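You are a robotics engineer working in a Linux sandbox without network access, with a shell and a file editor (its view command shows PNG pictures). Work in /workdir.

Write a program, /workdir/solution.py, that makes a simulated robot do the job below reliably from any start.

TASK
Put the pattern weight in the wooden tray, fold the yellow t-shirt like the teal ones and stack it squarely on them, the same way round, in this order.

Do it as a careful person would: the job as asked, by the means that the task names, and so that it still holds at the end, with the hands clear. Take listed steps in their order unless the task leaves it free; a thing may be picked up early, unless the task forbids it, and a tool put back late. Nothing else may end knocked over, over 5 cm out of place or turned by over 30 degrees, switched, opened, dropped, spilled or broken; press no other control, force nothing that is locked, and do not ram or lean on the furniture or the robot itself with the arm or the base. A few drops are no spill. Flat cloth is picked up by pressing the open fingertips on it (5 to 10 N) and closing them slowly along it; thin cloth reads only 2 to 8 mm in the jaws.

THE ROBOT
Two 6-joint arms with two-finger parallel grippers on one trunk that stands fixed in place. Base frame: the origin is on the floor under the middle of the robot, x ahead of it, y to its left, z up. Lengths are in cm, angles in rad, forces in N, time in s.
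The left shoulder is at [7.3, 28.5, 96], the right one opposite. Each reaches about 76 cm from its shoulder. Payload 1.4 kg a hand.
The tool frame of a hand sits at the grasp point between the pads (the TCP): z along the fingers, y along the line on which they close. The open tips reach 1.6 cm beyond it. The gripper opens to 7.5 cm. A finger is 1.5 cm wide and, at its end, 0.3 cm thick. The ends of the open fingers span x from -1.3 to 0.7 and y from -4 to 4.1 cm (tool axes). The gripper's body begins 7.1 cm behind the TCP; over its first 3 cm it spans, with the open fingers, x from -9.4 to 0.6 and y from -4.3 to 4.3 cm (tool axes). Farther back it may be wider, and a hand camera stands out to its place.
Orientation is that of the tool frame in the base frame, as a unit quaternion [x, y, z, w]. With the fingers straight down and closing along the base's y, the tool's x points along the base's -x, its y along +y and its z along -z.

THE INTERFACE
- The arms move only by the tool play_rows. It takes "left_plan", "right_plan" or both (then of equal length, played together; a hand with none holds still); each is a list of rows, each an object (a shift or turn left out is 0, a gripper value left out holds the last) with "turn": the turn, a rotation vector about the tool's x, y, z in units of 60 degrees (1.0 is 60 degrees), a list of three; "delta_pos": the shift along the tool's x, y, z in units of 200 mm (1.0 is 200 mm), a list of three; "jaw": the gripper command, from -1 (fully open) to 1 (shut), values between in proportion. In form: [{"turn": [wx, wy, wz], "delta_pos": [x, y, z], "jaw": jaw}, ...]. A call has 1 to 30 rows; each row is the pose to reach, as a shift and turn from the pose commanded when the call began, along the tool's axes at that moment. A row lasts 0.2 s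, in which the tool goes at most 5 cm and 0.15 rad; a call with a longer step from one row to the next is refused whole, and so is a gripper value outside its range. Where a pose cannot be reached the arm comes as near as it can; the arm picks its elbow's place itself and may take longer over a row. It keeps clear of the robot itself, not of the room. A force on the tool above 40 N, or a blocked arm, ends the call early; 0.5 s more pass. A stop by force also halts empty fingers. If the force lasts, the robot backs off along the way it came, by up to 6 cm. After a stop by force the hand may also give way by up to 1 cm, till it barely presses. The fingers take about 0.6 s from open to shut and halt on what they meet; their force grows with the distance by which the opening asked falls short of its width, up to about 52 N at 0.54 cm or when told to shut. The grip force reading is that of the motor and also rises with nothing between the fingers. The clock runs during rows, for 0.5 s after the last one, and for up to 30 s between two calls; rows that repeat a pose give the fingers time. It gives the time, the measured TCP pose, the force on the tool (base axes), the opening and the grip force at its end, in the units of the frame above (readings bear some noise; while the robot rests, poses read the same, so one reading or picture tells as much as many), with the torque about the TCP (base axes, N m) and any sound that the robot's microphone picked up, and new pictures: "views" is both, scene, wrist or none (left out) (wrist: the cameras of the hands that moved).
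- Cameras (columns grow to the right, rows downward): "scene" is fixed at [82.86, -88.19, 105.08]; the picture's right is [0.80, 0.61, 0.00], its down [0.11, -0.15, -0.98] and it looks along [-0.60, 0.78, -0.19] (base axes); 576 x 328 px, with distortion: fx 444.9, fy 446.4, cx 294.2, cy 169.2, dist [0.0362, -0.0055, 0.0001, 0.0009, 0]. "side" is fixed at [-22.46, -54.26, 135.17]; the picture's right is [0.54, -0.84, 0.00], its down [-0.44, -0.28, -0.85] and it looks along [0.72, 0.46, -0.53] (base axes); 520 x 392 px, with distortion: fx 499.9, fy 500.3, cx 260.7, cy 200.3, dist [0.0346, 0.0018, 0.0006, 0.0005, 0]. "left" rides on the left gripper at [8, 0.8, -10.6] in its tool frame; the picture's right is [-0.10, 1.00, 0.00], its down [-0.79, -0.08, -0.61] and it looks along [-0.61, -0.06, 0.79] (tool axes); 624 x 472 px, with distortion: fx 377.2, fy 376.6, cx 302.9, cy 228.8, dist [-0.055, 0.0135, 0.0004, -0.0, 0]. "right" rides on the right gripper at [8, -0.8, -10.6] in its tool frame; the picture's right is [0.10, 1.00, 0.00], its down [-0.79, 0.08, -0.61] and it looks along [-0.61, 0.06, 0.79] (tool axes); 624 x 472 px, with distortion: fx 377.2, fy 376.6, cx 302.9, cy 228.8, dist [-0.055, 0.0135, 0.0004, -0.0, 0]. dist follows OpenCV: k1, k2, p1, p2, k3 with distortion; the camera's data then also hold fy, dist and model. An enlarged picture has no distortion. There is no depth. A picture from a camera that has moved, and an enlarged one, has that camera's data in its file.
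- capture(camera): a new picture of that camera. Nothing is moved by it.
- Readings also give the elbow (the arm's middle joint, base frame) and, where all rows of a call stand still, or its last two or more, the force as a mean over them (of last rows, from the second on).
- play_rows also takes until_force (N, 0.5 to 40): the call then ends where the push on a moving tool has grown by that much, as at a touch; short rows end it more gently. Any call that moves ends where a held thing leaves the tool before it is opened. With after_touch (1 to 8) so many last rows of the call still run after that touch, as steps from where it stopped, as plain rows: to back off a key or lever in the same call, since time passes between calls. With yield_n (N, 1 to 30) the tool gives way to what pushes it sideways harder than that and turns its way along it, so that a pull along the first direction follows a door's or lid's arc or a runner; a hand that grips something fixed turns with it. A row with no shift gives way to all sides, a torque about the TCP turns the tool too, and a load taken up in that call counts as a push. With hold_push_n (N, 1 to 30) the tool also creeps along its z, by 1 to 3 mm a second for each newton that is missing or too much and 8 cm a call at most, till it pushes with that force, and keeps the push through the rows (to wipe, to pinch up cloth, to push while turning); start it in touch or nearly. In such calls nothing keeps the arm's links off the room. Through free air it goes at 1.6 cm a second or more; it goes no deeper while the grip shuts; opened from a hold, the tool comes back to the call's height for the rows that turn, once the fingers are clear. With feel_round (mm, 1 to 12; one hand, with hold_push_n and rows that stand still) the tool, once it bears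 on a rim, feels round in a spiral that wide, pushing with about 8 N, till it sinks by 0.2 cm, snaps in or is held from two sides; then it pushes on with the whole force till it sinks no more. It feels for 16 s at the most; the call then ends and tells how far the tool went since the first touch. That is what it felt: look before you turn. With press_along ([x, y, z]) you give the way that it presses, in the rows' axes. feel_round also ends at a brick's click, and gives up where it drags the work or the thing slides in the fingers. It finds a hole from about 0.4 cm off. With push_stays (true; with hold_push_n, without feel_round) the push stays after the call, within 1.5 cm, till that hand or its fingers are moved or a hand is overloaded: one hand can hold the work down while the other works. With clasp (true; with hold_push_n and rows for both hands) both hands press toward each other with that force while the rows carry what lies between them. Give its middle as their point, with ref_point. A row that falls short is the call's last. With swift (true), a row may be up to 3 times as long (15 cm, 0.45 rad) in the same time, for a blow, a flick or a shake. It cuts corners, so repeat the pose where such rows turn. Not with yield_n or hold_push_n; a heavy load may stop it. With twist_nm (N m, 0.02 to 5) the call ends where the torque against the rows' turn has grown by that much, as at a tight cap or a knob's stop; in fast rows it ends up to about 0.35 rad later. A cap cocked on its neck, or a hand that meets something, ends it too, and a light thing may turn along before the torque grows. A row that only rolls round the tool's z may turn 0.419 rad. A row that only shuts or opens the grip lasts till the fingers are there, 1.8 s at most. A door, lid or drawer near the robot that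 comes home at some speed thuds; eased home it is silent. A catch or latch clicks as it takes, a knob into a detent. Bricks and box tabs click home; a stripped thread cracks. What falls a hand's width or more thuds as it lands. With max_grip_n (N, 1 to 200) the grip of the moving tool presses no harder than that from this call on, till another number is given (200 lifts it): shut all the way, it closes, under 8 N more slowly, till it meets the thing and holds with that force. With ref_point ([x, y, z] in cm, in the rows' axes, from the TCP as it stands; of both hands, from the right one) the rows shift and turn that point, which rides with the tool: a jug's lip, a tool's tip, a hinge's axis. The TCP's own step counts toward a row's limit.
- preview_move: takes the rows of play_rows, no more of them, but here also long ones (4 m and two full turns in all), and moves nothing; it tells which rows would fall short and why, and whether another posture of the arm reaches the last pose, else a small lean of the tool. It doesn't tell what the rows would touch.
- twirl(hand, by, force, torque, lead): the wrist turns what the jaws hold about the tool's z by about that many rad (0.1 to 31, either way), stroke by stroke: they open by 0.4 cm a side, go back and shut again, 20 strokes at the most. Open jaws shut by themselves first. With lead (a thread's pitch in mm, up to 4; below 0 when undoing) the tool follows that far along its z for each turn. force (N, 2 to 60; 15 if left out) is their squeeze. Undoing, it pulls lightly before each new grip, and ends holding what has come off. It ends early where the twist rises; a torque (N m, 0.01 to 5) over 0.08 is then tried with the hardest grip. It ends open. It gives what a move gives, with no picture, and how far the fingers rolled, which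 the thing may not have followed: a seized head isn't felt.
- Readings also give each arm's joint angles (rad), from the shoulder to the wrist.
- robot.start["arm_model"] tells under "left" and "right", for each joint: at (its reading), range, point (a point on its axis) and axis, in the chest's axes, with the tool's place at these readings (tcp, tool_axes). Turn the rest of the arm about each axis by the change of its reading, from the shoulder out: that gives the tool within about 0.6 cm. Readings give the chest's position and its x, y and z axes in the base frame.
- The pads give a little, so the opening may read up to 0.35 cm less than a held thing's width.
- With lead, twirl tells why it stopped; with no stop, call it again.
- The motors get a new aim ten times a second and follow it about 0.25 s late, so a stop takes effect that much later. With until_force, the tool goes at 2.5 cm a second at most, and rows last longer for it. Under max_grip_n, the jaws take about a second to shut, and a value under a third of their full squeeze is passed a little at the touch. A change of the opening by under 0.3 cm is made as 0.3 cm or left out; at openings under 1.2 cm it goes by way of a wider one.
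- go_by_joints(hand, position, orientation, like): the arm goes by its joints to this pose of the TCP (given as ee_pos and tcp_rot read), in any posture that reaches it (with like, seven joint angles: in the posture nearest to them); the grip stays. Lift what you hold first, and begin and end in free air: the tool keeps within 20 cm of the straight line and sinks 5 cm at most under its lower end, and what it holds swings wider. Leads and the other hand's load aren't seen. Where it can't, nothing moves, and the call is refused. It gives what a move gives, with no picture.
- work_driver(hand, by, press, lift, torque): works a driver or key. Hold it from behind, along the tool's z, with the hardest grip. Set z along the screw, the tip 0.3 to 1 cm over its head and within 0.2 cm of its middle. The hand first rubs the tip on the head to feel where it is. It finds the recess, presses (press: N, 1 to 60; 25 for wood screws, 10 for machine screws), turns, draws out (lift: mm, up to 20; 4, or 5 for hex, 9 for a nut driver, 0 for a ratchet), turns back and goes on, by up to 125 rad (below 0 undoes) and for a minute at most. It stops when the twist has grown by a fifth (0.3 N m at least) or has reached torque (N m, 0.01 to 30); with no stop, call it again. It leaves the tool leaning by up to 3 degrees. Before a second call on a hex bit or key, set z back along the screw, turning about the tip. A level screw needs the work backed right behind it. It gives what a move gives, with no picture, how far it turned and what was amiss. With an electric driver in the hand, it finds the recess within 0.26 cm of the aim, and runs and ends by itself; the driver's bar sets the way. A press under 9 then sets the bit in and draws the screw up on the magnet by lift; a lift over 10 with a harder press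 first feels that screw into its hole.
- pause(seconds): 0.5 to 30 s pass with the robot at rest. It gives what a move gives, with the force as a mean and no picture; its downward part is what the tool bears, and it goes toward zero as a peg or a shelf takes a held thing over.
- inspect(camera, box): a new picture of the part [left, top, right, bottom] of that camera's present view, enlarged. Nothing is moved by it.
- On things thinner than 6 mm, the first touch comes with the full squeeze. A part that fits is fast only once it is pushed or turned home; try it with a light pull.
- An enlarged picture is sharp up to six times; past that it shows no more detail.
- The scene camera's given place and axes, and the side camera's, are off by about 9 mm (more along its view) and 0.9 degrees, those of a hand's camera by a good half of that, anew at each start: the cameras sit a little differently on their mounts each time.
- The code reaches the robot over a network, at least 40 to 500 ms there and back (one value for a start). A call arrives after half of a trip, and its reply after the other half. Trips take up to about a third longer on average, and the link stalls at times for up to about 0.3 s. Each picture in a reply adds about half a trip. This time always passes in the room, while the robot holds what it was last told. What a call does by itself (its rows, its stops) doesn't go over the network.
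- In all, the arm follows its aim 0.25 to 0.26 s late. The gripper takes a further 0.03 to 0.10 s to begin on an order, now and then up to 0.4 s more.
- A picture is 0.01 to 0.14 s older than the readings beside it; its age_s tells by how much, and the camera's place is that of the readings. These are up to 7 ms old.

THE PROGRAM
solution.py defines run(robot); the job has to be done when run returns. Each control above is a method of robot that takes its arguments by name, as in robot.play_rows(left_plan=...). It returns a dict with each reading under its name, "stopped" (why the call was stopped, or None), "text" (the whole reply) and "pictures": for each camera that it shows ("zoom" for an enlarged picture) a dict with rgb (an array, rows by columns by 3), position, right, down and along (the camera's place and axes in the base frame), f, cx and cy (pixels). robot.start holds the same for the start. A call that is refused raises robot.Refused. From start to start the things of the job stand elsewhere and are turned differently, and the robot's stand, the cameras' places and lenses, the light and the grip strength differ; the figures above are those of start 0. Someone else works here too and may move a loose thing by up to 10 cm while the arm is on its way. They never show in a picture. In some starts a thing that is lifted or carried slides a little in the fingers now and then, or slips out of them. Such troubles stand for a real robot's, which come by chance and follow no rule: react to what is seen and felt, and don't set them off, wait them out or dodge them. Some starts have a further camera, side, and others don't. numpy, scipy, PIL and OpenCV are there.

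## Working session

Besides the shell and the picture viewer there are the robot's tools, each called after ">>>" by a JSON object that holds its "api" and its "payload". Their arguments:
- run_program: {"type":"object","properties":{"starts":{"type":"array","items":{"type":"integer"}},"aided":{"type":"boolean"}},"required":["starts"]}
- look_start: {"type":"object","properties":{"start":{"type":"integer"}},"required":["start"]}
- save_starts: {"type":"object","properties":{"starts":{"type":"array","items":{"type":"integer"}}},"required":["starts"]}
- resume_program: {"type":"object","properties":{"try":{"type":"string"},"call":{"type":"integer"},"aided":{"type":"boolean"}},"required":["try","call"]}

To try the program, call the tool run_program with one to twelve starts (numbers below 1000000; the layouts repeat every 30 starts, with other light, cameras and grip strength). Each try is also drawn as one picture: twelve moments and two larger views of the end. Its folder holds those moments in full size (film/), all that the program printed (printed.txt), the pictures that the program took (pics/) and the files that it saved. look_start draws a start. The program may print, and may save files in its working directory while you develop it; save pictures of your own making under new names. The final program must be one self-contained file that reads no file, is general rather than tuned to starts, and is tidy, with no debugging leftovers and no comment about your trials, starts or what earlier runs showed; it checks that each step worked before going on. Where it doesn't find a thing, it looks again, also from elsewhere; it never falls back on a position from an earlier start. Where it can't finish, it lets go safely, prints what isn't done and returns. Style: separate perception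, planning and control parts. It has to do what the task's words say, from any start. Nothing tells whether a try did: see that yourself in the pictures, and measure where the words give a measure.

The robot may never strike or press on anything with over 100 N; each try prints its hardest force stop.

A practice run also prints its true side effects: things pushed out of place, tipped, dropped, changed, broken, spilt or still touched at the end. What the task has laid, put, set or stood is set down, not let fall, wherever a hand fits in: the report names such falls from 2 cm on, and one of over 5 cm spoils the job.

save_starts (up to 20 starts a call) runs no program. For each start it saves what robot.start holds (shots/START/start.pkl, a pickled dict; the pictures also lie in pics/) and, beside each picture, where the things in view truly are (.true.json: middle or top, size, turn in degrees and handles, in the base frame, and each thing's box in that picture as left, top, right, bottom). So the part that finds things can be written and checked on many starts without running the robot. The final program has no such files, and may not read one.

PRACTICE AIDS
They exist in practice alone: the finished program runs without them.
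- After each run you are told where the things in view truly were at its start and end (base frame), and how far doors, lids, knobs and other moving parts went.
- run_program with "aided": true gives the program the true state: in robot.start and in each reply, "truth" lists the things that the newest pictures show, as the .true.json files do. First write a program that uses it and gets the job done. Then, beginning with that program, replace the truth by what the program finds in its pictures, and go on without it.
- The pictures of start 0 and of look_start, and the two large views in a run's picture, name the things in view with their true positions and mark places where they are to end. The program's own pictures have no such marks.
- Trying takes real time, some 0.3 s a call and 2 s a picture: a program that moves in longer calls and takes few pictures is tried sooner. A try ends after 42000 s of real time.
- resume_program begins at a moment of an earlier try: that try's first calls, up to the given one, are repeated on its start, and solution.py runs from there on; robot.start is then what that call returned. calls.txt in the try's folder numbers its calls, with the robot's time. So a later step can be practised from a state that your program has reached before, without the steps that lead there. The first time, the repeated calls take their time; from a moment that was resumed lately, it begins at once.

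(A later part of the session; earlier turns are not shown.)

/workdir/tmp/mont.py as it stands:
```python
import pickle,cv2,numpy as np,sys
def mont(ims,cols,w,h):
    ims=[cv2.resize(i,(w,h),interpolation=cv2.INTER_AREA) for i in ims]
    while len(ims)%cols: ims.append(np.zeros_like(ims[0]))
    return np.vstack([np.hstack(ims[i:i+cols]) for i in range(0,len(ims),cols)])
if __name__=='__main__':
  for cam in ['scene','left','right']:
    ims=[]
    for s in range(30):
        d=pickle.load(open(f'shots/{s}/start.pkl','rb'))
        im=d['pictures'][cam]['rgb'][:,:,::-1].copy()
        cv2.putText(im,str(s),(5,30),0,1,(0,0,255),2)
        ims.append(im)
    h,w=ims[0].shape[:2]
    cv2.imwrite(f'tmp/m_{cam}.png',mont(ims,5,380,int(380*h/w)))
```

```bash
cd /workdir/dev; cat src/h_job.py src/e_shirt.py harness.py fake.py
```

```text
# ======================================================================================
# The job
# ======================================================================================

class Bench:
    """The robot at its table: looks around, and knows where the things last stood."""

    def __init__(self, robot):
        self.arms = Arms(robot)
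        self.eyes = self.reach = self.viewpoints = None
        self.table = self.tray = self.pile = self.weight = self.cloth = None

    def survey(self):
        """Look over the whole table, calibrate the arms on these pictures and find the things."""
        arms, views = self.arms, []
        arms.rest()
        for postures in SURVEY:
            arms.travel({hand: mirrored(hand, posture) for hand, posture in zip(HANDS, postures)},
                        JAW_OPEN, settle=4, views='wrist')
            arms.learn_friction()
            views += [arms.view(hand) for hand in HANDS]
        arms.rest()
        self.settle_in(views)

    def settle_in(self, views):
        self.eyes = Eyes(views)
        self.reach = self.arms.reach = Reach(self.eyes.models)
        chart = TableMap([self.eyes.prepare(view) for view in views], Frame(np.array([50.0, -8.0]), 0.0), (96, 156), 3, 1.0)
        self.weight = find_weight(chart)
        cloth, teal = find_cloth(chart, [(self.weight, WEIGHT_RADIUS + 0.5)]), find_teal(chart)
        self.cloth = Patch(chart, cloth)
        self.table = find_table(chart, self.cloth.middle)
        self.tray = find_tray(chart, self.table)
        self.pile = fit_box(chart.outline(teal))
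        self.viewpoints = Viewpoints(self.eyes, self.has_room)

    def has_room(self, points):
        """Whether these points of a hand stay over the part of the table that is in use, and off the trunk."""
        local = self.table.local(points[:, :2])
        ends = self.table.local([self.tray.frame.origin, self.pile.frame.origin])[:, 1]
        return bool(local[:, 0].max() < 55 and ends.min() - 30 < local[:, 1].min() and local[:, 1].max() < ends.max() + 20
                    and points[:, 0].min() > 14)

    def let_go(self):
        """Open the hands that are down at the table and raise them."""
        arms = self.arms
        low = [hand for hand in HANDS if arms.tip(hand)[2] < TABLE_Z + 12]
        if low:
            arms.jaws(low, JAW_OPEN, settle=1)
            arms.pose.update({hand: self.reach.pose(hand, arms.aim[hand]) for hand in low})
            arms.shift(low, 12 * UP)
        if arms.adrift:
            arms.rest()

    def photograph(self, centre, radius, count, hands=HANDS):
        """Views of a disc on the table, taken with one hand at a time."""
        chosen, views = self.viewpoints.choose(centre, radius, count, hands), []
        for hand in sorted(hands, key=lambda hand: -length(self.arms.aim[hand] - mirrored(hand, REST))):
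            postures = [q for who, q in chosen if who == hand]
            while postures:
                self.arms.rest([other for other in hands if other != hand])
                postures.sort(key=lambda q: length(q - self.arms.aim[hand]))
                self.arms.travel({hand: postures.pop(0)}, JAW_OPEN, settle=4, views='wrist')
                views.append(self.eyes.prepare(self.arms.view(hand)))
        return views

    def chart(self, centre, radius, count, height, scale=5, hands=HANDS):
        views = self.photograph(centre, radius, count, hands)
        return TableMap(views, Frame(np.array(centre, float), self.table.angle), (2 * radius + 12,) * 2, scale, height)


class WeightStep:
    """Puts the pattern weight in the tray, by way of a spot in the middle if no arm reaches both."""
    EASY_TILT = 0.5
    TRAY_FLOOR, TRAY_RIM = 0.5, 2.2
    GRIP_HEIGHT, CARRY_HEIGHT = 0.25, 1.6

    def __init__(self, bench):
        self.bench, self.arms, self.reach = bench, bench.arms, bench.reach

    def run(self):
        bench = self.bench
        for _ in range(8):
            if bench.tray.distance(bench.weight) < -WEIGHT_RADIUS:
                return
            try:
                self.move_on()
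            except Blocked:
                bench.let_go()
            self.look_again()
        raise Unfinished('the pattern weight is not in the tray')

    def look_again(self):
        bench = self.bench
        for radius, count in ((16, 3), (30, 6), (45, 10)):
            chart = bench.chart(bench.weight, radius, count, 1.0, 4)
            weight = find_weight(chart)
            if weight is not None:
                bench.weight = weight
                if length(weight - bench.tray.frame.origin) > 8:
                    chart = bench.chart(bench.tray.frame.origin, 20, 3, 1.0, 4)
                bench.tray = find_tray(chart, bench.table) or bench.tray
                return
        raise Unfinished('the pattern weight is lost from sight')

    def tilts(self, hand, place):
        """The tilts with which this hand can work at this place while the other one rests."""
        found = set()
        for tilt in np.arange(-0.4, MAX_TILT, 0.02):
            poses = [Pose(at_height(place, height), self.reach.outward(hand, place), tilt) for height in (0, 5)]
            if all(self.reach.reaches(hand, pose) and self.reach.clears_resting_arm(hand, pose) for pose in poses):
                found.add(tilt)
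        return found

    def move_on(self):
        """Carry the weight to the tray, or to where it can be taken anew for that."""
        bench = self.bench
        terrain = Terrain(bench.table, [(bench.cloth.distance, 7.0), (bench.pile.distance, 4.2), (bench.tray.distance, self.TRAY_RIM)])
        handover = terrain.handover(bench.weight)
        spots = bench.tray.frame.world([(x * (bench.tray.size[0] / 2 - 5.5), 0) for x in (0, -1, 1)])
        options = []
        for hand in HANDS:
            taking = self.tilts(hand, bench.weight)
            for spot in spots:
                options += [(abs(tilt) + 0.03 * length(spot - spots[0]), hand, tilt, spot, True) for tilt in taking & self.tilts(hand, spot)]
            if length(handover - bench.weight) > 6:
                options += [(abs(tilt) + self.EASY_TILT, hand, tilt, handover, False) for tilt in taking & self.tilts(hand, handover)]
        if not options:
            raise Unfinished('the pattern weight or its tray is out of reach')
        _, hand, tilt, goal, into_tray = min(options, key=lambda option: option[0])
        if self.pick_up(hand, tilt):
            self.carry(hand, *terrain.route(hand, bench.weight, goal), into_tray)

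    def sight(self, hand):
        """The hand's present picture as a map of what lies around its fingers."""
        view = self.bench.eyes.prepare(self.arms.view(hand))
        return TableMap([view], Frame(self.arms.tip(hand)[:2], 0.0), (30, 30), 8, 0.7)

    def pick_up(self, hand, tilt):
        bench, arms = self.bench, self.arms

        def above(height):
            return {hand: Pose(at_height(bench.weight, height), self.reach.outward(hand, bench.weight), tilt)}

        arms.rest([other_hand(hand)])
        arms.go(above(12), JAW_OPEN)
        for height in (8.0, 4.5):
            for _ in range(3):
                arms.slide(above(height), settle=3, views='wrist')
                seen = find_weight(self.sight(hand))
                if seen is None:
                    return False
                moved, bench.weight = length(seen - bench.weight), seen
                if moved < 1.2:
                    break
        arms.slide(above(self.GRIP_HEIGHT), 6.0, settle=2)
        arms.jaws([hand], 0.0, settle=1)
        if self.holds(hand):
            return True
        bench.let_go()
        return False

    def holds(self, hand):
        return abs(self.arms.opening(hand) - 2 * WEIGHT_RADIUS + 0.2) < 0.7

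    def carry(self, hand, places, heights, into_tray):
        bench, arms = self.bench, self.arms
        held, grip = arms.pose[hand], arms.tip(hand)[2] - TABLE_Z

        def over(place, height):
            return Pose(at_height(place, grip + height), self.reach.outward(hand, place), held.tilt)

        track = [over(place, height + self.CARRY_HEIGHT) for place, height in zip(places, heights)]
        arms.slide({hand: track[0]}, 6.0)
        for first in range(0, len(track), 9):
            bench.weight = arms.tip(hand)[:2]
            if not self.holds(hand):
                return bench.let_go()
            arms.follow({hand: track[first:first + 9]})
        floor = self.TRAY_FLOOR if into_tray else 0.0
        if into_tray and not self.is_over_tray(hand):
            back = np.flatnonzero(heights == heights.min())[-1]
            arms.follow({hand: track[back:][::-1]})
            places, floor = places[:back + 1], 0.0
        bench.weight = places[-1]
        arms.slide({hand: over(places[-1], floor - 0.25)}, 4.0, settle=1)
        return bench.let_go()

    def is_over_tray(self, hand):
        """Whether there is wood all around the held weight, as far as the hand's camera sees."""
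        self.arms.play({hand: [self.arms.aim[hand]]}, settle=1, views='wrist')
        chart = self.sight(hand)
        near = chart.seen & (np.linalg.norm(chart.places - self.arms.tip(hand)[:2], axis=-1) < 4.0)
        return is_bare(chart.tones)[near].sum() < 0.1 * near.sum() + 1


# ======================================================================================
# Perception: how the shirt lies
# ======================================================================================

class Pattern:
    """The flat t-shirt: x runs from the hem's middle to the collar, y across."""
    LENGTH, HALF_WIDTH = 38.5, 13.5
    HEM, ARMPIT, CUFF, SLEEVE_TIP, SHOULDER, NECK = np.array(
        [(0, HALF_WIDTH), (22.8, HALF_WIDTH), (22.3, 17.6), (29.0, 21.3), (34.7, 11.0), (LENGTH, 3.8)])
    SCALE, ORIGIN = 4, np.array([-25.0, -45.0])

    def __init__(self):
        half = np.array([self.HEM, self.ARMPIT, self.CUFF, self.SLEEVE_TIP, self.SHOULDER, self.NECK])
        self.outline = np.vstack([half, half[::-1] * (1, -1)])
        mask = np.zeros((85 * self.SCALE, 90 * self.SCALE), np.uint8)
        cv2.fillPoly(mask, [np.round((self.outline - self.ORIGIN)[:, ::-1] * self.SCALE).astype(np.int32)], 1)
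        beyond = (ndimage.distance_transform_edt(1 - mask) - ndimage.distance_transform_edt(mask)) / self.SCALE
        slope = np.dstack(np.gradient(ndimage.gaussian_filter(beyond, 1.5)))
        self.field = np.dstack([beyond, slope / (np.linalg.norm(slope, axis=-1, keepdims=True) + 1e-6)])

    def lookup(self, points):
        """For points in the pattern's frame: how far outside its outline, and the outline's normal."""
        cells = np.clip(np.round((points - self.ORIGIN) * self.SCALE).astype(int), 0, np.array(self.field.shape[:2]) - 1)
        found = self.field[cells[..., 0], cells[..., 1]]
        return found[..., 0], found[..., 1:]

    def agreement(self, points, normals):
        """How well outline points follow the pattern's; those inside it may be folds and cost nothing."""
        beyond, own = self.lookup(points)
        along = np.clip((own * normals).sum(-1), 0, 1) ** 6
        return np.exp(-beyond ** 2 / 1.6) * along - 0.3 * np.clip(beyond - 0.7, 0, 4)

    def fit(self, patch, angles=np.radians(np.arange(0, 360, 6))):
        """The frame in which the pattern best explains a patch of cloth, and the length of outline that it explains."""
        points, normals = patch.rim(1.0)
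        middle = np.array([0.55 * self.LENGTH, 0.0])

        def best_of(angles, centre, offsets):
            grid = np.array(list(itertools.product(offsets, repeat=2)))
            results = []
            for angle in angles:
                frame = Frame(centre, angle)
                scores = self.agreement(frame.local(points) + middle - grid[:, None], normals @ rot_z(angle)[:2, :2]).sum(1)
                results.append((scores.max(), angle, frame.world(grid[scores.argmax()])))
            return sorted(results, key=lambda result: -result[0])

        rough = best_of(angles, patch.middle, np.arange(-9, 9.1, 1.0))[:4]
        fine = [best_of(angle + np.radians(np.arange(-4, 5)), centre, np.arange(-1.25, 1.3, 0.25))[0] for _, angle, centre in rough]
        score, angle, centre = max(fine, key=lambda result: result[0])
        return Frame(Frame(centre, angle).world(-middle), angle), score


PATTERN = Pattern()


# ---- development harness (not part of the final program) ----
import pickle, time, traceback, json, os
np.set_printoptions(precision=1, suppress=True, linewidth=200)
LAYOUT={(52.6, -12.9): 0, (48.0, -8.1): 1, (53.7, -11.4): 2, (51.2, -7.0): 3, (35.7, 31.7): 4, (57.3, -4.3): 5, (55.1, 7.0): 6, (35.6, -0.3): 7, (41.2, -18.2): 8, (35.4, -7.8): 9, (40.2, -7.5): 10, (46.4, -7.7): 11, (52.1, -7.2): 12, (56.8, -6.1): 13, (49.8, -4.9): 14, (41.9, -11.3): 15, (46.1, -3.0): 16, (47.7, -18.1): 17, (53.0, -20.6): 18, (45.9, -5.0): 19, (39.4, -9.4): 20, (48.7, 0.9): 21, (49.3, -9.4): 22, (35.7, 27.2): 23, (43.2, -4.5): 24, (53.9, -4.4): 25, (51.4, -0.3): 26, (59.3, 6.5): 27, (56.9, -11.8): 28, (60.3, -8.5): 29}
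class DEV:
    f = None; t0 = time.time(); n = 0; truth = {}; nchart = 0; bench = None; tag = ''
def log(*a):
    if DEV.f is None: DEV.f = open('log.txt', 'w')
    print(*a, file=DEV.f, flush=True)
def note_truth(r):
    for t in r.get('truth') or []:
        if 'centre' in t: DEV.truth[t['name'] + ('0' if 'teal' in t['name'] and t['centre'][2] < 76 else '')] = t
def rgb_of(t):
    g = t[..., 2]; return np.clip(np.exp(np.stack([g - t[..., 1], g, g + t[..., 0]], -1)) * 190 - 8, 0, 255).astype(np.uint8)
def caller():
    st = [f.name for f in traceback.extract_stack()]
    skip = {'caller', 'call', 'send', 'play', 'run', 'take', '<module>', '_run_code', '_run_module_as_main', 'main', '_take', '<lambda>', 'devrun'}
    return '/'.join([s for s in st if s not in skip][-3:])
_take = Arms.take
def take(self, r):
    ts = self.reply['time_s']; _take(self, r); DEV.n += 1; note_truth(r); s = ''
    for h in HANDS:
        if h in getattr(DEV, 'moved', HANDS):
            p, R = self.reach.models[h].tool(self.aim[h], 0); p = p + TIP_Z * R[:, 2]
            s += f" |{h[0]} {self.tip(h) - (0, 0, 74)} e{self.tip(h) - p} F{np.round(r[h + '_ft_force']).astype(int)} w{r[h + '_gripper_width']:.2f}"
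    if len(getattr(DEV, 'moved', HANDS)) == 2: s += ' g%.0f' % arm_gap(self.q['left'], self.q['right'])
    extra = [l for l in r['text'].split('\n') if any(w in l for w in ('out of reach', 'leant', 'sound', 'heard'))]
    log(f"{DEV.n} t{r['time_s']:.0f} +{r['time_s'] - ts:.1f} R{time.time() - DEV.t0:.0f} {caller()}{s}", r['stopped'] or '', *extra)
Arms.take = take
_send = Arms.send
def send(self, rows, options):
    DEV.moved = list(rows[0][0]); _send(self, rows, options)
Arms.send = send
def slim(v):
    return dict(hand=v.hand, q=v.q, way=v.way, other_q=v.other_q, jpg=cv2.imencode('.png', v.rgb)[1], lens=v.lens, dist=v.dist, mount=v.mount, place=v.place, axes=v.axes, free=np.packbits(v.free) if v.free is not None else None)
def dump_chart(ch, tag):
    DEV.nchart += 1; name = f'ch{DEV.nchart:02d}_{tag}'
    cv2.imwrite(name + '.png', rgb_of(ch.tones))
    pickle.dump(dict(views=[slim(v) for v in ch.views], frame=(ch.frame.origin, ch.frame.angle), shape=ch.shape, scale=ch.scale, height=ch.height, truth=dict(DEV.truth), call=DEV.n, whites=DEV.bench.eyes.whites), open(name + '.pkl', 'wb'))
    log('CHART', name, 'call', DEV.n)
_settle = Bench.settle_in
def settle_in(self, views):
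    DEV.bench = self
    pickle.dump([slim(v) for v in views], open('survey.pkl', 'wb'))
    _settle(self, views); dump_chart(self.cloth.chart, 'survey') if 0 else None
    log('misfit', self.eyes.misfit, 'friction', [np.degrees(f).round(2).tolist() for f in self.arms.friction.values()], 'options', len(self.viewpoints.options))
    log('weight', self.weight, DEV.truth.get('pattern weight', {}).get('centre'), 'tray', self.tray, 'table', self.table)
Bench.settle_in = settle_in
def devrun(robot, body):
    note_truth(robot.start)
    y = DEV.truth.get('yellow t-shirt'); DEV.layout = y and LAYOUT.get(tuple(y['centre'][:2]))
    try: body(robot)
    except Exception:
        log(traceback.format_exc()); print(traceback.format_exc()[-200:])
    print('real %.0f' % (time.time() - DEV.t0))
# dry run: kinematics only, pictures rendered from an ortho mosaic of an old run
from c4 import *
import runpy
class Fake:
    class Refused(Exception): pass
    def __init__(s,k):
        s.start=pickle.load(open(f'/workdir/shots/{k}/start.pkl','rb'))
        V,T,M,G=load(f'../runs/007_start{k}');prep(V,G);s.G=G
        s.ch=TableMap(V,Frame(np.array([50.,-8]),0),(110,170),6,0.7);s.im=rgb_of(s.ch.tones)[:,:,::-1].copy()
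        s.im=np.clip(s.im+cv2.GaussianBlur(np.random.default_rng(0).normal(size=s.im.shape[:2])*14,(0,0),1.5)[...,None],0,255).astype(np.uint8)
        s.start['truth']=list(T.values());s.st=dict(s.start);s.pose={h:forward(h,read_joints(s.start,h)) for h in HANDS}
        s.v={h:View(h,s.start['pictures'][h],read_joints(s.start,h),0,0) for h in HANDS};s.weight=True
    def rep(s,views=()):
        r=dict(s.st);r['pictures']={};r['text']=''
        for h in HANDS:
            q=inverse(h,*s.pose[h]);sg=SIDE[h]
            r[h+'_joint angles']=[-sg*q[0],q[1],0,q[2],q[3],sg*q[4]+math.pi/2,-sg*q[5]]
            if h in views:
                v=s.v[h];p,R=s.pose[h];v.place=p+R@v.mount[0];v.axes=R@v.mount[1]
                if not hasattr(v,'rr'): v.rr=v.rays(np.moveaxis(np.indices((472,624))[::-1],0,-1).reshape(-1,2))
                c=s.ch.cells(meet_plane(v.place,v.rr@v.axes.T,0.3)).reshape(472,624,2)[...,::-1].astype(np.float32)
                im=cv2.remap(s.im,np.ascontiguousarray(c),None,cv2.INTER_LINEAR,borderValue=(170,170,170));im[s.G[h]]=30
                r['pictures'][h]=dict(s.start['pictures'][h],rgb=im,position=v.place,right=v.axes[:,0],down=v.axes[:,1],along=v.axes[:,2])
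        return r
    def paint(s,P):
        if not hasattr(s,'bg'):
            m=grown(is_yellow(s.ch.tones),10);s.bg=s.im.copy();s.bg[m]=np.median(s.im[is_bare(s.ch.tones)],0)
        s.im=s.bg.copy();cv2.fillPoly(s.im,[np.round(s.ch.cells(P)[:,::-1]).astype(np.int32)],(190,158,60));s.weight=False
    def go_by_joints(s,hand,position,orientation,like=None):
        s.pose[hand]=(np.array(position),Rotation.from_quat(orientation).as_matrix());return s.rep()
    def pause(s,seconds): return s.rep()
    def play_rows(s,**k):
        mv=[]
        for h in HANDS:
            if h+'_plan' not in k: continue
            mv.append(h);p0,R0=s.pose[h];pp,Rp=p0,R0;assert len(k[h+'_plan'])<=30
            for i,r in enumerate(k[h+'_plan']):
                p=p0+R0@np.array(r['delta_pos'])*20;R=R0@rot_vec(np.array(r['turn'])*np.pi/3)
                if length(p-pp)>15 or length(turn_between(Rp,R))>0.45: print('TOO LONG',h,i,p)
                if inverse(h,p,R) is None: print('UNREACH',h,p)
                pp,Rp=p,R
                if 'jaw' in r: w=(1-r['jaw'])*3.75;s.st[h+'_gripper_width']=max(w,4.7 if s.weight else 0.4)
            s.pose[h]=(p,R);n=len(k[h+'_plan'])
        g=arm_gap(*(inverse(h,*s.pose[h]) for h in HANDS))
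        if g<0: print('GAP',round(g,1))
        s.st['time_s']+=0.2*n+0.6
        return s.rep(mv if k.get('views') in('wrist','both') else ())
if __name__=='__main__':
    for k in sys.argv[1:]:
        os.chdir('/workdir/dev');f=Fake(int(k));os.makedirs('/workdir/tmp/fake',exist_ok=True);os.chdir('/workdir/tmp/fake');runpy.run_path(os.environ.get('S','/workdir/solution.py'))['run'](f);print(k,f.st['time_s'])
```

```bash
cd /workdir/dev; cat src/d_map.py
```

```text
# ======================================================================================
# Perception: the table seen from above, and the things on it
# ======================================================================================

def log_tones(rgb):
    """Per pixel: redness, yellowness and brightness, as logarithms."""
    red, green, blue = np.moveaxis(np.log(rgb.astype(np.float32) + 8), -1, 0)
    return np.stack([red - green, green - blue, green], -1)


def table_tone(views, gripper):
    """The commonest light colour in one camera's views, which is the table's."""
    pixels = np.vstack([view.rgb[::4, ::4][~gripper[::4, ::4]] for view in views])
    tones = log_tones(pixels[(pixels.max(1) < 250) & (pixels[:, 1] > 0.6 * np.median(pixels[:, 1]))])
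    counts, reds, yellows = np.histogram2d(tones[:, 0], tones[:, 1], bins=100, range=[[-0.5, 0.7]] * 2)
    i, j = np.unravel_index(ndimage.gaussian_filter(counts, 1.5).argmax(), counts.shape)
    return np.median(tones[np.abs(tones[:, :2] - (reds[i], yellows[j])).max(1) < 0.05], axis=0)


def is_yellow(tones):
    red, yellow = tones[..., 0], tones[..., 1]
    return (yellow > 0.3) & (yellow > 1.8 * red) & ((yellow > 0.42) | (red > 0.085))


def is_wood(tones):
    return (tones[..., 0] > 0.14) & (tones[..., 1] < 1.8 * tones[..., 0])


def is_teal(tones):
    return tones[..., 0] < -0.19


def is_bare(tones):
    return (np.abs(tones[..., 0]) < 0.09) & (tones[..., 1] < 0.35) & (tones[..., 2] > -1.0)


def disc(radius):
    size = 2 * int(round(radius)) + 1
    return cv2.getStructuringElement(cv2.MORPH_ELLIPSE, (size, size))


def opened(mask, radius):
    return cv2.morphologyEx(mask.astype(np.uint8), cv2.MORPH_OPEN, disc(radius)) > 0


def closed(mask, radius):
    return cv2.morphologyEx(mask.astype(np.uint8), cv2.MORPH_CLOSE, disc(radius)) > 0


def grown(mask, radius):
    return cv2.dilate(mask.astype(np.uint8), disc(radius)) > 0


def blobs(mask):
    """The connected parts of a mask with their holes filled, the largest first."""
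    labels, _ = ndimage.label(mask)
    sizes = np.bincount(labels.ravel())[1:]
    return [ndimage.binary_fill_holes(labels == k + 1) for k in np.argsort(-sizes)[:12]]


class Eyes:
    """Turns raw views into located ones, with colours relative to the table and the robot masked out."""

    def __init__(self, views):
        self.models, self.grippers, self.misfit = calibrate(views)
        self.whites = {hand: table_tone([view for view in views if view.hand == hand], self.grippers[hand])
                       for hand in HANDS}
        self.mounts = {view.hand: self.models[view.hand].mount(view) for view in views}
        self.lenses = {view.hand: view.lens for view in views}

    def prepare(self, view):
        self.models[view.hand].locate(view)
        view.tones = log_tones(view.rgb) - self.whites[view.hand]
        hidden = grown(self.grippers[view.hand], 7).astype(np.uint8)
        other = other_hand(view.hand)
        for centre, radius in zip(*arm_balls(other, view.other_q + self.models[other].offset)):
            ahead = (centre - view.place) @ view.axes[:, 2]
            if ahead > radius:
                cv2.circle(hidden, view.project(centre).astype(int).tolist(), int(view.lens[0, 0] * (radius + 2) / ahead), 1, -1)
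        view.free = hidden == 0
        return view


class TableMap:
    """Views laid onto a level plane and merged; rows run against local x, columns against local y."""

    def __init__(self, views, frame, size, scale, height):
        self.views, self.frame, self.scale, self.height = views, frame, scale, height
        self.shape = int(size[0] * scale), int(size[1] * scale)
        self.places = self.world(np.moveaxis(np.indices(self.shape), 0, -1))
        points = np.dstack([self.places, np.full(self.shape, TABLE_Z + height)])
        self.layers, self.weights = map(np.array, zip(*(self.lay(view, points) for view in views)))
        self.seen = self.weights.sum(0) > 0
        self.tones = np.dstack([weighted_median(self.layers[..., k], self.weights) for k in range(3)])
        self.tones[~self.seen] = (0, 0, -3)

    @staticmethod
    def lay(view, points):
        pixels = view.project(points).astype(np.float32)
        distance = np.linalg.norm(points - view.place, axis=-1)
        steep = (view.place[2] - points[..., 2]) / distance
        free = cv2.remap(view.free.astype(np.uint8), pixels, None, cv2.INTER_NEAREST)
        weight = free * np.clip(steep - 0.45, 0, 1) ** 2 * 50 / distance
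        return cv2.remap(view.tones, pixels, None, cv2.INTER_LINEAR), weight.astype(np.float32)

    def world(self, cells):
        return self.frame.world((np.array(self.shape) / 2 - cells) / self.scale)

    def cells(self, places):
        return np.array(self.shape) / 2 - self.frame.local(places) * self.scale

    def sample(self, image, places):
        cells = np.moveaxis(self.cells(places), -1, 0)
        return ndimage.map_coordinates(image.astype(np.float32), cells, order=1, mode='nearest')

    def area(self, mask):
        return mask.sum() / self.scale ** 2

    def depth(self, mask):
        """The distance from the mask's outline, positive inside it."""
        inside, outside = (cv2.distanceTransform(m.astype(np.uint8), cv2.DIST_L2, 0) for m in (mask, ~mask))
        return np.where(mask, inside - 0.5, 0.5 - outside) / self.scale

    def outline(self, mask):
        contours, _ = cv2.findContours(mask.astype(np.uint8), cv2.RETR_EXTERNAL, cv2.CHAIN_APPROX_NONE)
        return self.world(max(contours, key=len)[:, 0, ::-1])

    def covered(self, frame, size):
        """The cells within a rectangle."""
        return (np.abs(frame.local(self.places)) <= np.array(size) / 2).all(-1)


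def weighted_median(values, weights):
    order = np.argsort(values, axis=0)
    share = np.cumsum(np.take_along_axis(weights, order, 0), axis=0)
    middle = np.argmax(share >= share[-1] / 2, axis=0)[None]
    return np.take_along_axis(values, np.take_along_axis(order, middle, 0), 0)[0]


@dataclass
class Box:
    """A rectangle on the table: its middle and direction, and its length and width."""
    frame: Frame
    size: np.ndarray

    def corners(self):
        return self.frame.world(np.array([[1, 1], [1, -1], [-1, -1], [-1, 1]]) * self.size / 2)

    def distance(self, places):
        beyond = np.abs(self.frame.local(places)) - self.size / 2
        return np.linalg.norm(np.maximum(beyond, 0), axis=-1) + np.minimum(beyond.max(-1), 0)


class Patch:
    """An area of any shape on a map."""

    def __init__(self, chart, mask):
        self.chart, self.mask = chart, mask
        self.depth, self.outline = chart.depth(mask), chart.outline(mask)
        self.middle, self.area = chart.places[mask].mean(0), chart.area(mask)

    def distance(self, places):
        return -self.chart.sample(self.depth, places)

    def rim(self, spacing):
        """Evenly spaced points of the smoothed outline, and its outward normals there."""
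        line = ndimage.gaussian_filter1d(self.outline, 0.25 * self.chart.scale, axis=0, mode='wrap')
        run = np.concatenate([[0], np.cumsum(np.linalg.norm(np.diff(line, axis=0), axis=1))])
        points = np.column_stack([np.interp(np.arange(0, run[-1], spacing), run, line[:, i]) for i in (0, 1)])
        normals = (np.roll(points, -1, 0) - np.roll(points, 1, 0))[:, ::-1] * (1, -1)
        normals /= np.linalg.norm(normals, axis=1, keepdims=True) + 1e-9
        return points, normals * np.sign((normals * (points - self.middle)).sum())

    def exit(self, start, direction, reach=16.0):
        """The last place within the patch on a line from the start; the start itself if there is none."""
        places = start + np.arange(0, reach, 0.1)[:, None] * direction
        inside = np.flatnonzero(self.distance(places) < 0)
        return places[inside[-1]] if len(inside) else np.array(start)

    def inner_point(self, wanted, depth):
        """The place nearest to the wanted one that lies at least so deep within the patch."""
        places = self.chart.places[self.depth >= min(depth, self.depth.max())]
        return places[np.linalg.norm(places - wanted, axis=1).argmin()]


def fit_box(outline):
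    """The rectangle whose sides best follow an outline; its length is the longer side."""
    middle, size, angle = cv2.minAreaRect(outline.astype(np.float32))

    def box_of(v):
        return Box(Frame(v[:2], v[2]), v[3:])

    fits = [optimize.least_squares(lambda v: box_of(v).distance(outline), [*middle, math.radians(angle) + turn, *size],
                                   loss='cauchy', f_scale=0.3) for turn in (0.0, 0.4, -0.4)]
    box = box_of(min(fits, key=lambda fit: fit.cost).x)
    if box.size[1] > box.size[0]:
        box = Box(Frame(box.frame.origin, box.frame.angle + math.pi / 2), box.size[::-1])
    return box


def find_table(chart, anchor):
    """The table's top as a frame on its front edge that points away from the robot."""
    bare = opened(is_bare(chart.tones), 2 * chart.scale)
    top = max(blobs(bare)[:3], key=lambda blob: chart.sample(chart.depth(blob), anchor[None])[0])
    floor = grown(opened(is_wood(chart.tones) & ~top, 1.5 * chart.scale), 2 * chart.scale)
    edge = chart.outline(top)
    edge = edge[(chart.sample(floor, edge) > 0.5) & (np.linalg.norm(edge, axis=1) < 75)]
    angles = np.radians(np.arange(-70, 70, 0.5))
    votes = [np.histogram(edge @ heading(angle), bins=np.arange(-20, 60, 0.5))[0] for angle in angles]
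    i, j = np.unravel_index(ndimage.gaussian_filter(np.array(votes, float), 1).argmax(), np.shape(votes))
    return Frame(heading(angles[i]) * (-19.75 + 0.5 * j), angles[i])


TRAY_SIZE = np.array([19.0, 12.0])


def find_tray(chart, table):
    """The dark reddish rectangle of the tray's size with bare table around it, or None."""
    wood = is_wood(chart.tones) & (chart.tones[..., 2] < -0.4) & (table.local(chart.places)[..., 0] > 1)
    found = []
    for blob in blobs(opened(wood, 0.8 * chart.scale)):
        around = grown(blob, 3 * chart.scale) & ~grown(blob, chart.scale)
        if 100 < chart.area(blob) < 320 and is_bare(chart.tones)[around].mean() > 0.4:
            hull = cv2.convexHull(np.argwhere(blob)[:, ::-1].astype(np.int32))
            box = fit_box(chart.outline(cv2.fillConvexPoly(np.zeros(chart.shape, np.uint8), hull, 1)))
            red, yellow, _ = np.median(chart.tones[blob], axis=0)
            if 8 < box.size[1] < 15 and 11 < box.size[0] < 22:
                found.append((0.01 * np.abs(box.size - TRAY_SIZE).sum() + yellow - 2 * red, box))
    return min(found, key=lambda option: option[0])[1] if found else None


WEIGHT_RADIUS = 2.4


def find_weight(chart):
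    """The middle of the round brass thing of the weight's size, or None."""
    red, yellow = chart.tones[..., 0], chart.tones[..., 1]
    brass = closed(is_yellow(chart.tones), 0.4 * chart.scale).astype(np.float32)
    reach = int(4 * chart.scale)
    radius = np.linalg.norm(np.indices((2 * reach + 1,) * 2) - reach, axis=0) / chart.scale

    def ring(image, inner, outer):
        band = ((radius >= inner) & (radius < outer)).astype(np.float32)
        return cv2.filter2D(image, -1, band / band.sum())

    rim = ring(brass, WEIGHT_RADIUS - 0.6, WEIGHT_RADIUS)
    score = rim + 0.5 * ring(brass, 0, WEIGHT_RADIUS - 0.6) - ring(brass, WEIGHT_RADIUS + 0.1, WEIGHT_RADIUS + 0.9)
    score[(ring(red + 0.5 * yellow, 0, 2.0) < 0.4) | (rim < 0.6)] = 0
    while score.max() > 0.95:
        place = chart.world(np.array(np.unravel_index(score.argmax(), score.shape)))
        if gloss(chart.views, place) > 0.29:
            return place
        score[np.linalg.norm(chart.places - place, axis=-1) < 2 * WEIGHT_RADIUS] = 0
    return None


def gloss(views, place):
    """How steeply the brightness changes around this place: much on turned brass, little on matt things."""
    chart = TableMap(views, Frame(place, 0.0), (5, 5), 8, 1.0)
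    inner = np.linalg.norm(chart.places - place, axis=-1) < 1.7
    slopes = [chart.scale * np.hypot(*np.gradient(layer[..., 2]))[inner].mean()
              for layer, weight in zip(chart.layers, chart.weights) if weight[inner].min() > 0]
    return np.median(slopes) if slopes else 0.0


def find_teal(chart):
    found = blobs(opened(is_teal(chart.tones), 0.6 * chart.scale))
    return found[0] if found and chart.area(found[0]) > 200 else None


def find_cloth(chart, leave_out=()):
    """The mask of the yellow shirt, or None."""
    yellow = is_yellow(chart.tones)
    for place, radius in leave_out:
        yellow &= np.linalg.norm(chart.places - place, axis=-1) > radius
    found = blobs(opened(closed(yellow, 0.3 * chart.scale), 0.4 * chart.scale))
    return found[0] if found and chart.area(found[0]) > 120 else None
```

View /workdir/start0/pics/000_side.png

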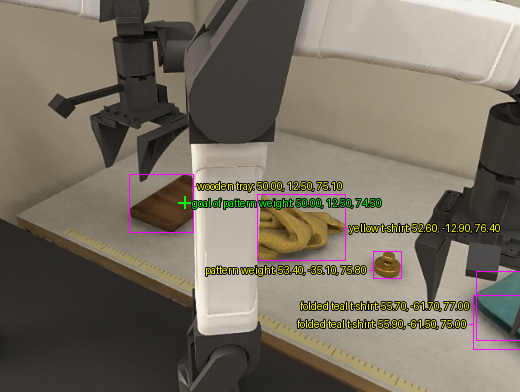

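```bash
cd /workdir; ls runs/008_start9 runs/008_start9/* | head -80; cat dev/mont.py dev/ld.py dev/ed.py dev/build.sh; cat dev/x2.py
```

```text
runs/008_start9/calls.txt
runs/008_start9/film.png
runs/008_start9/log.txt
runs/008_start9/printed.txt
runs/008_start9/solution.py
runs/008_start9/survey.pkl

runs/008_start9:
calls.txt
film
film.png
log.txt
pics
printed.txt
solution.py
survey.pkl

runs/008_start9/film:
00_0s.png
01_21s.png
02_42s.png
03_62s.png
04_81s.png
05_104s.png
06_125s.png
07_151s.png
08_177s.png
09_210s.png
10_248s.png
11_281s.png

runs/008_start9/pics:
000_left.json
000_left.png
000_right.json
000_right.png
000_scene.json
000_scene.png
000_side.json
000_side.png
003_left.json
003_left.png
003_right.json
003_right.png
004_left.json
004_left.png
004_right.json
004_right.png
006_left.json
006_left.png
006_right.json
006_right.png
007_left.json
007_left.png
007_right.json
007_right.png
009_left.json
009_left.png
009_right.json
009_right.png
010_left.json
010_left.png
010_right.json
010_right.png
011_left.json
011_left.png
011_right.json
011_right.png
013_left.json
013_left.png
013_right.json
013_right.png
014_left.json
014_left.png
014_right.json
014_right.png
016_left.json
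016_left.png
016_right.json
016_right.png
import cv2,numpy as np,sys,os
def mont(ims,cols,w,h,labels=None):
    out=[]
    for k,i in enumerate(ims):
        s=min(w/i.shape[1],h/i.shape[0]);j=cv2.resize(i,None,fx=s,fy=s,interpolation=cv2.INTER_AREA if s<1 else cv2.INTER_CUBIC)
        if j.ndim==2: j=cv2.cvtColor(j,cv2.COLOR_GRAY2BGR)
        c=np.zeros((h,w,3),np.uint8);c[:j.shape[0],:j.shape[1]]=j[:h,:w]
        if labels: cv2.putText(c,labels[k],(3,14),0,0.5,(0,0,255),1,cv2.LINE_AA)
        out.append(c)
    while len(out)%cols: out.append(np.zeros_like(out[0]))
    return np.vstack([np.hstack(out[i:i+cols]) for i in range(0,len(out),cols)])
if __name__=='__main__':
    cols,w,h=map(int,sys.argv[1:4]);fs=sys.argv[4:]
    cv2.imwrite('/workdir/tmp/m.png',mont([cv2.imread(f) for f in fs],cols,w,h,[os.path.basename(f)[:-4] for f in fs]))
from lib import *
import glob
def rgb_of(t):
    g=t[...,2];return np.clip(np.exp(np.stack([g-t[...,1],g,g+t[...,0]],-1))*190-8,0,255).astype(np.uint8)
def poly(im,ch,P,col,closed=True,k=1): cv2.polylines(im,[np.round(ch.cells(P)[:,::-1]*k).astype(np.int32)],closed,col,1,cv2.LINE_AA)
def unslim(s,whites=None):
    v=View.__new__(View);v.__dict__.update(s);v.rgb=cv2.imdecode(s['jpg'],1)
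    if s['free'] is not None: v.free=np.unpackbits(s['free'])[:v.rgb.shape[0]*v.rgb.shape[1]].reshape(v.rgb.shape[:2])>0
    if whites: v.tones=log_tones(v.rgb)-whites[v.hand]
    return v
def load_chart(f,scale=None,size=None,frame=None,height=None):
    d=pickle.load(open(f,'rb'));V=[unslim(s,d['whites']) for s in d['views']]
    size=size or np.array(d['shape'])/d['scale']
    return TableMap(V,frame or Frame(*d['frame']),size,scale or d['scale'],d['height'] if height is None else height),d['truth']
def sub(f,a,b,n=1):
    s=open(f).read(); assert a in s,(f,a); open(f,'w').write(s.replace(a,b,n))
def between(f,a,b,new):
    s=open(f).read(); i=s.index(a); j=s.index(b,i) if b else len(s); open(f,'w').write(s[:i]+new+s[j:])
#!/bin/bash
cd /workdir/dev; if [ -z "$1" ]; then cat src/*.py > ../solution.py; else cat src/*.py harness.py "$@" > ../solution.py; fi; python3 -c "compile(open('/workdir/solution.py').read(),'s','exec')"
def shirt_truth():
    t = DEV.truth.get('yellow t-shirt'); return t and (t['lies_open'], t['top_z'])
class Cloth:
    def __init__(self, bench, P):
        self.bench, self.arms, self.reach, self.P = bench, bench.arms, bench.reach, P
        self.site = choose_site(bench.table, [bench.tray, bench.pile]); log('site', self.site)
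        self.centre = self.site.world((17, 0))
    def look(self, tag, centre=None, radius=25, count=5):
        b = self.bench
        chart = b.chart(self.centre if centre is None else centre, radius, count, 0.4, 6)
        b.cloth = Patch(chart, find_cloth(chart, [(b.weight, WEIGHT_RADIUS + 1)]))
        self.frame, self.score = PATTERN.fit(b.cloth)
        dump_chart(chart, tag); log('LOOK', tag, shirt_truth(), 'area', b.cloth.area, 'score', self.score, self.frame)
        return b.cloth
    def pinch(self, spots, w, rise=7.0, press=None, slack=0.5):
        arms, P = self.arms, self.P
        press = P['press'] if press is None else press
        poses = {}
        for h, (p, closing) in spots.items():
            poses[h] = self.reach.across(h, at_height(p, 0), closing, (-1, rise), slack) or self.reach.upright(h, at_height(p, 0), None, (-1, rise), most=0.9)
        log('PINCH', {h: (p.tip, round(math.degrees(p.yaw)), round(math.degrees(p.tilt))) for h, p in poses.items()})
        arms.rest([h for h in HANDS if h not in spots])
        arms.go({h: p.moved(rise * UP) for h, p in poses.items()}, w, settle=1)
        arms.follow({h: straight(p.moved(rise * UP), p.moved(1.2 * UP), 3) + [p.moved(z * UP) for z in (0.7, 0.1, -press / 2, -press, -press)] for h, p in poses.items()}, views='wrist' if P.get('pics') else 'none')
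        n = P['nclose']
        arms.follow({h: [p.moved((-press - 0.03 * (i % 2)) * UP) for i in range(n + 1)] for h, p in poses.items()}, [w * (1 - (i + 1) / n) for i in range(n)], views='wrist' if P.get('pics') else 'none')
        return poses
    def pair(self, u, h, d, yaws):
        out = {}
        for hand in HANDS:
            tip = at_height(self.site.world((u, SIDE[hand] * d / 2)), h)
            s = np.interp(h, [8, 36], [0, 1])
            yaw = self.site.angle + yaws[hand]; yaw += s * wrap(self.reach.outward(hand, tip) - yaw)
            out[hand] = Pose(tip, yaw, np.interp(h, [4, 44], [0.1, 1.05]))
        return out
    def track(self, pts, yaws):
        return {h: [self.pair(*p, yaws)[h] for p in pts] for h in HANDS}
    def fling(self, spots, known=None):
        arms, P = self.arms, self.P; w = P['w']
        poses = self.pinch(spots, w, 10.0 if known is None else 7.0)
        gap = poses['left'].tip - poses['right'].tip; d = length(gap)
        yaws = {h: np.clip(wrap(poses[h].yaw - bearing(gap) + math.pi / 2), -0.5, 0.5) for h in HANDS}
        H = 43.0; u0 = 42 - self.site.origin[0] if self.site.origin[0] < 32 else 10.0
        d = max(d - 1, 15)
        top = self.pair(u0, H, d, yaws)
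        tr = {}
        for h in HANDS:
            a = poses[h].moved(9 * UP); a.tilt += 0.1
            tr[h] = [poses[h].moved(1.5 * UP), poses[h].moved(5 * UP)] + straight(a, top[h], 9)
        arms.follow(tr, settle=1)
        for _ in range(8):
            meas = length(arms.tip('left') - arms.tip('right')); log('d', d, meas)
            if d - meas > 1.2: break
            d += 3; arms.follow(self.track([(u0, H, d)], yaws), settle=1)
        d = meas + 0.5
        arms.follow(self.track([(u0, H, d)], yaws), views='both')
        if P['fling'] == 'old':
            pts = [(u0 - 14 * ease((i + 1) / 4), H) for i in range(4)] + [(u0 - 6, H), (u0 + 4, H - 1), (u0 + 13, H - 4), (u0 + 15, H - 10), (u0 + 11, H - 20), (u0 + 4, 12), (u0 - 3, 6)]
        else:
            pts = [(u0 + 4, H), (u0 + 7, H), (u0 + 3, H), (u0 - 7, H), (u0 - 13, H), (u0 - 8, H), (u0 + 4, H - 2), (u0 + 14, H - 6), (u0 + 16, H - 14), (u0 + 12, H - 25), (u0 + 5, 9), (u0 - 2, 5)]
        a = np.array(pts[-1]); e = np.array([1.5, 2.5])
        pts += [a + (e - a) * ease((i + 1) / 4) for i in range(4)]
        arms.follow(self.track([(u, h, d) for u, h in pts], yaws), views='both')
        if P['release'] == 'low':
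            arms.follow(self.track([(1, 1.2, d), (1, 0.4, d), (1, -0.2, d)], yaws))
            arms.jaws(HANDS, w, views='wrist')
        else:
            arms.follow(self.track([(1, 2.5, d), (0, 2.5, d + 0.5), (-1.5, 2.5, d + 1), (-3, 3, d + 2)], yaws), [w], views='wrist')
        arms.shift(HANDS, 12 * UP, 30)
    def end_spots(self, end):
        cloth, F, P = self.bench.cloth, self.frame, self.P
        ins = P['inset']; side = P['w'] / 2 + 0.5
        local = np.array([ins, PATTERN.HALF_WIDTH - side]) if end == 'hem' else PATTERN.SHOULDER + (-ins, -0.5)
        out = np.array([-2, 2.0]) if end == 'hem' else np.array([2, 0.5])
        pts = []
        for s in (1, -1):
            p = cloth.inner_point(F.world((local + out) * (1, s)), ins)
            q = F.local(p) * (1, s)
            if end == 'hem': p = cloth.inner_point(F.world((q - (0, side - ins)) * (1, s)), ins)
            pts.append(p)
        pts.sort(key=lambda p: -self.site.local(p)[1])
        c = bearing(pts[0] - pts[1])
        return {'left': (pts[0], c), 'right': (pts[1], c)}
VAR = {6: 0, 7: 1, 9: 2, 10: 3, 19: 4, 20: 5, 21: 6, 24: 7, 15: 8, 25: 9, 11: 10, 2: 11}
def body(robot):
    k = VAR.get(DEV.layout, 0)
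    P = dict(w=(2.5, 4.0)[k % 2], release=('low', 'high')[k // 2 % 2], fling=('old', 'res', 'res')[k // 4], nclose=(3, 3, 1)[k // 4], inset=1.3, press=1.0, pics=True)
    print(k, *P.values()); log(P)
    b = Bench(robot); b.survey(); WeightStep(b).run()
    C = Cloth(b, P)
    cloth = C.look('heap', b.cloth.middle, 15, 3)
    pts = sorted([cloth.inner_point(p, 1.4) for p in far_corners(cloth)], key=lambda p: -C.site.local(p)[1])
    c = bearing(pts[0] - pts[1])
    C.fling({'left': (pts[0], c), 'right': (pts[1], c)})
    res = []
    for r in range(4):
        C.look('r%d' % r); res.append((shirt_truth()[0], round(C.score), DEV.n))
        if r == 3: break
        end = 'shoulder' if math.cos(C.frame.angle - C.site.angle) > 0 else 'hem'
        C.fling(C.end_spots(end), True)
    b.arms.rest(); print(res)
def run(robot): devrun(robot, body)
```

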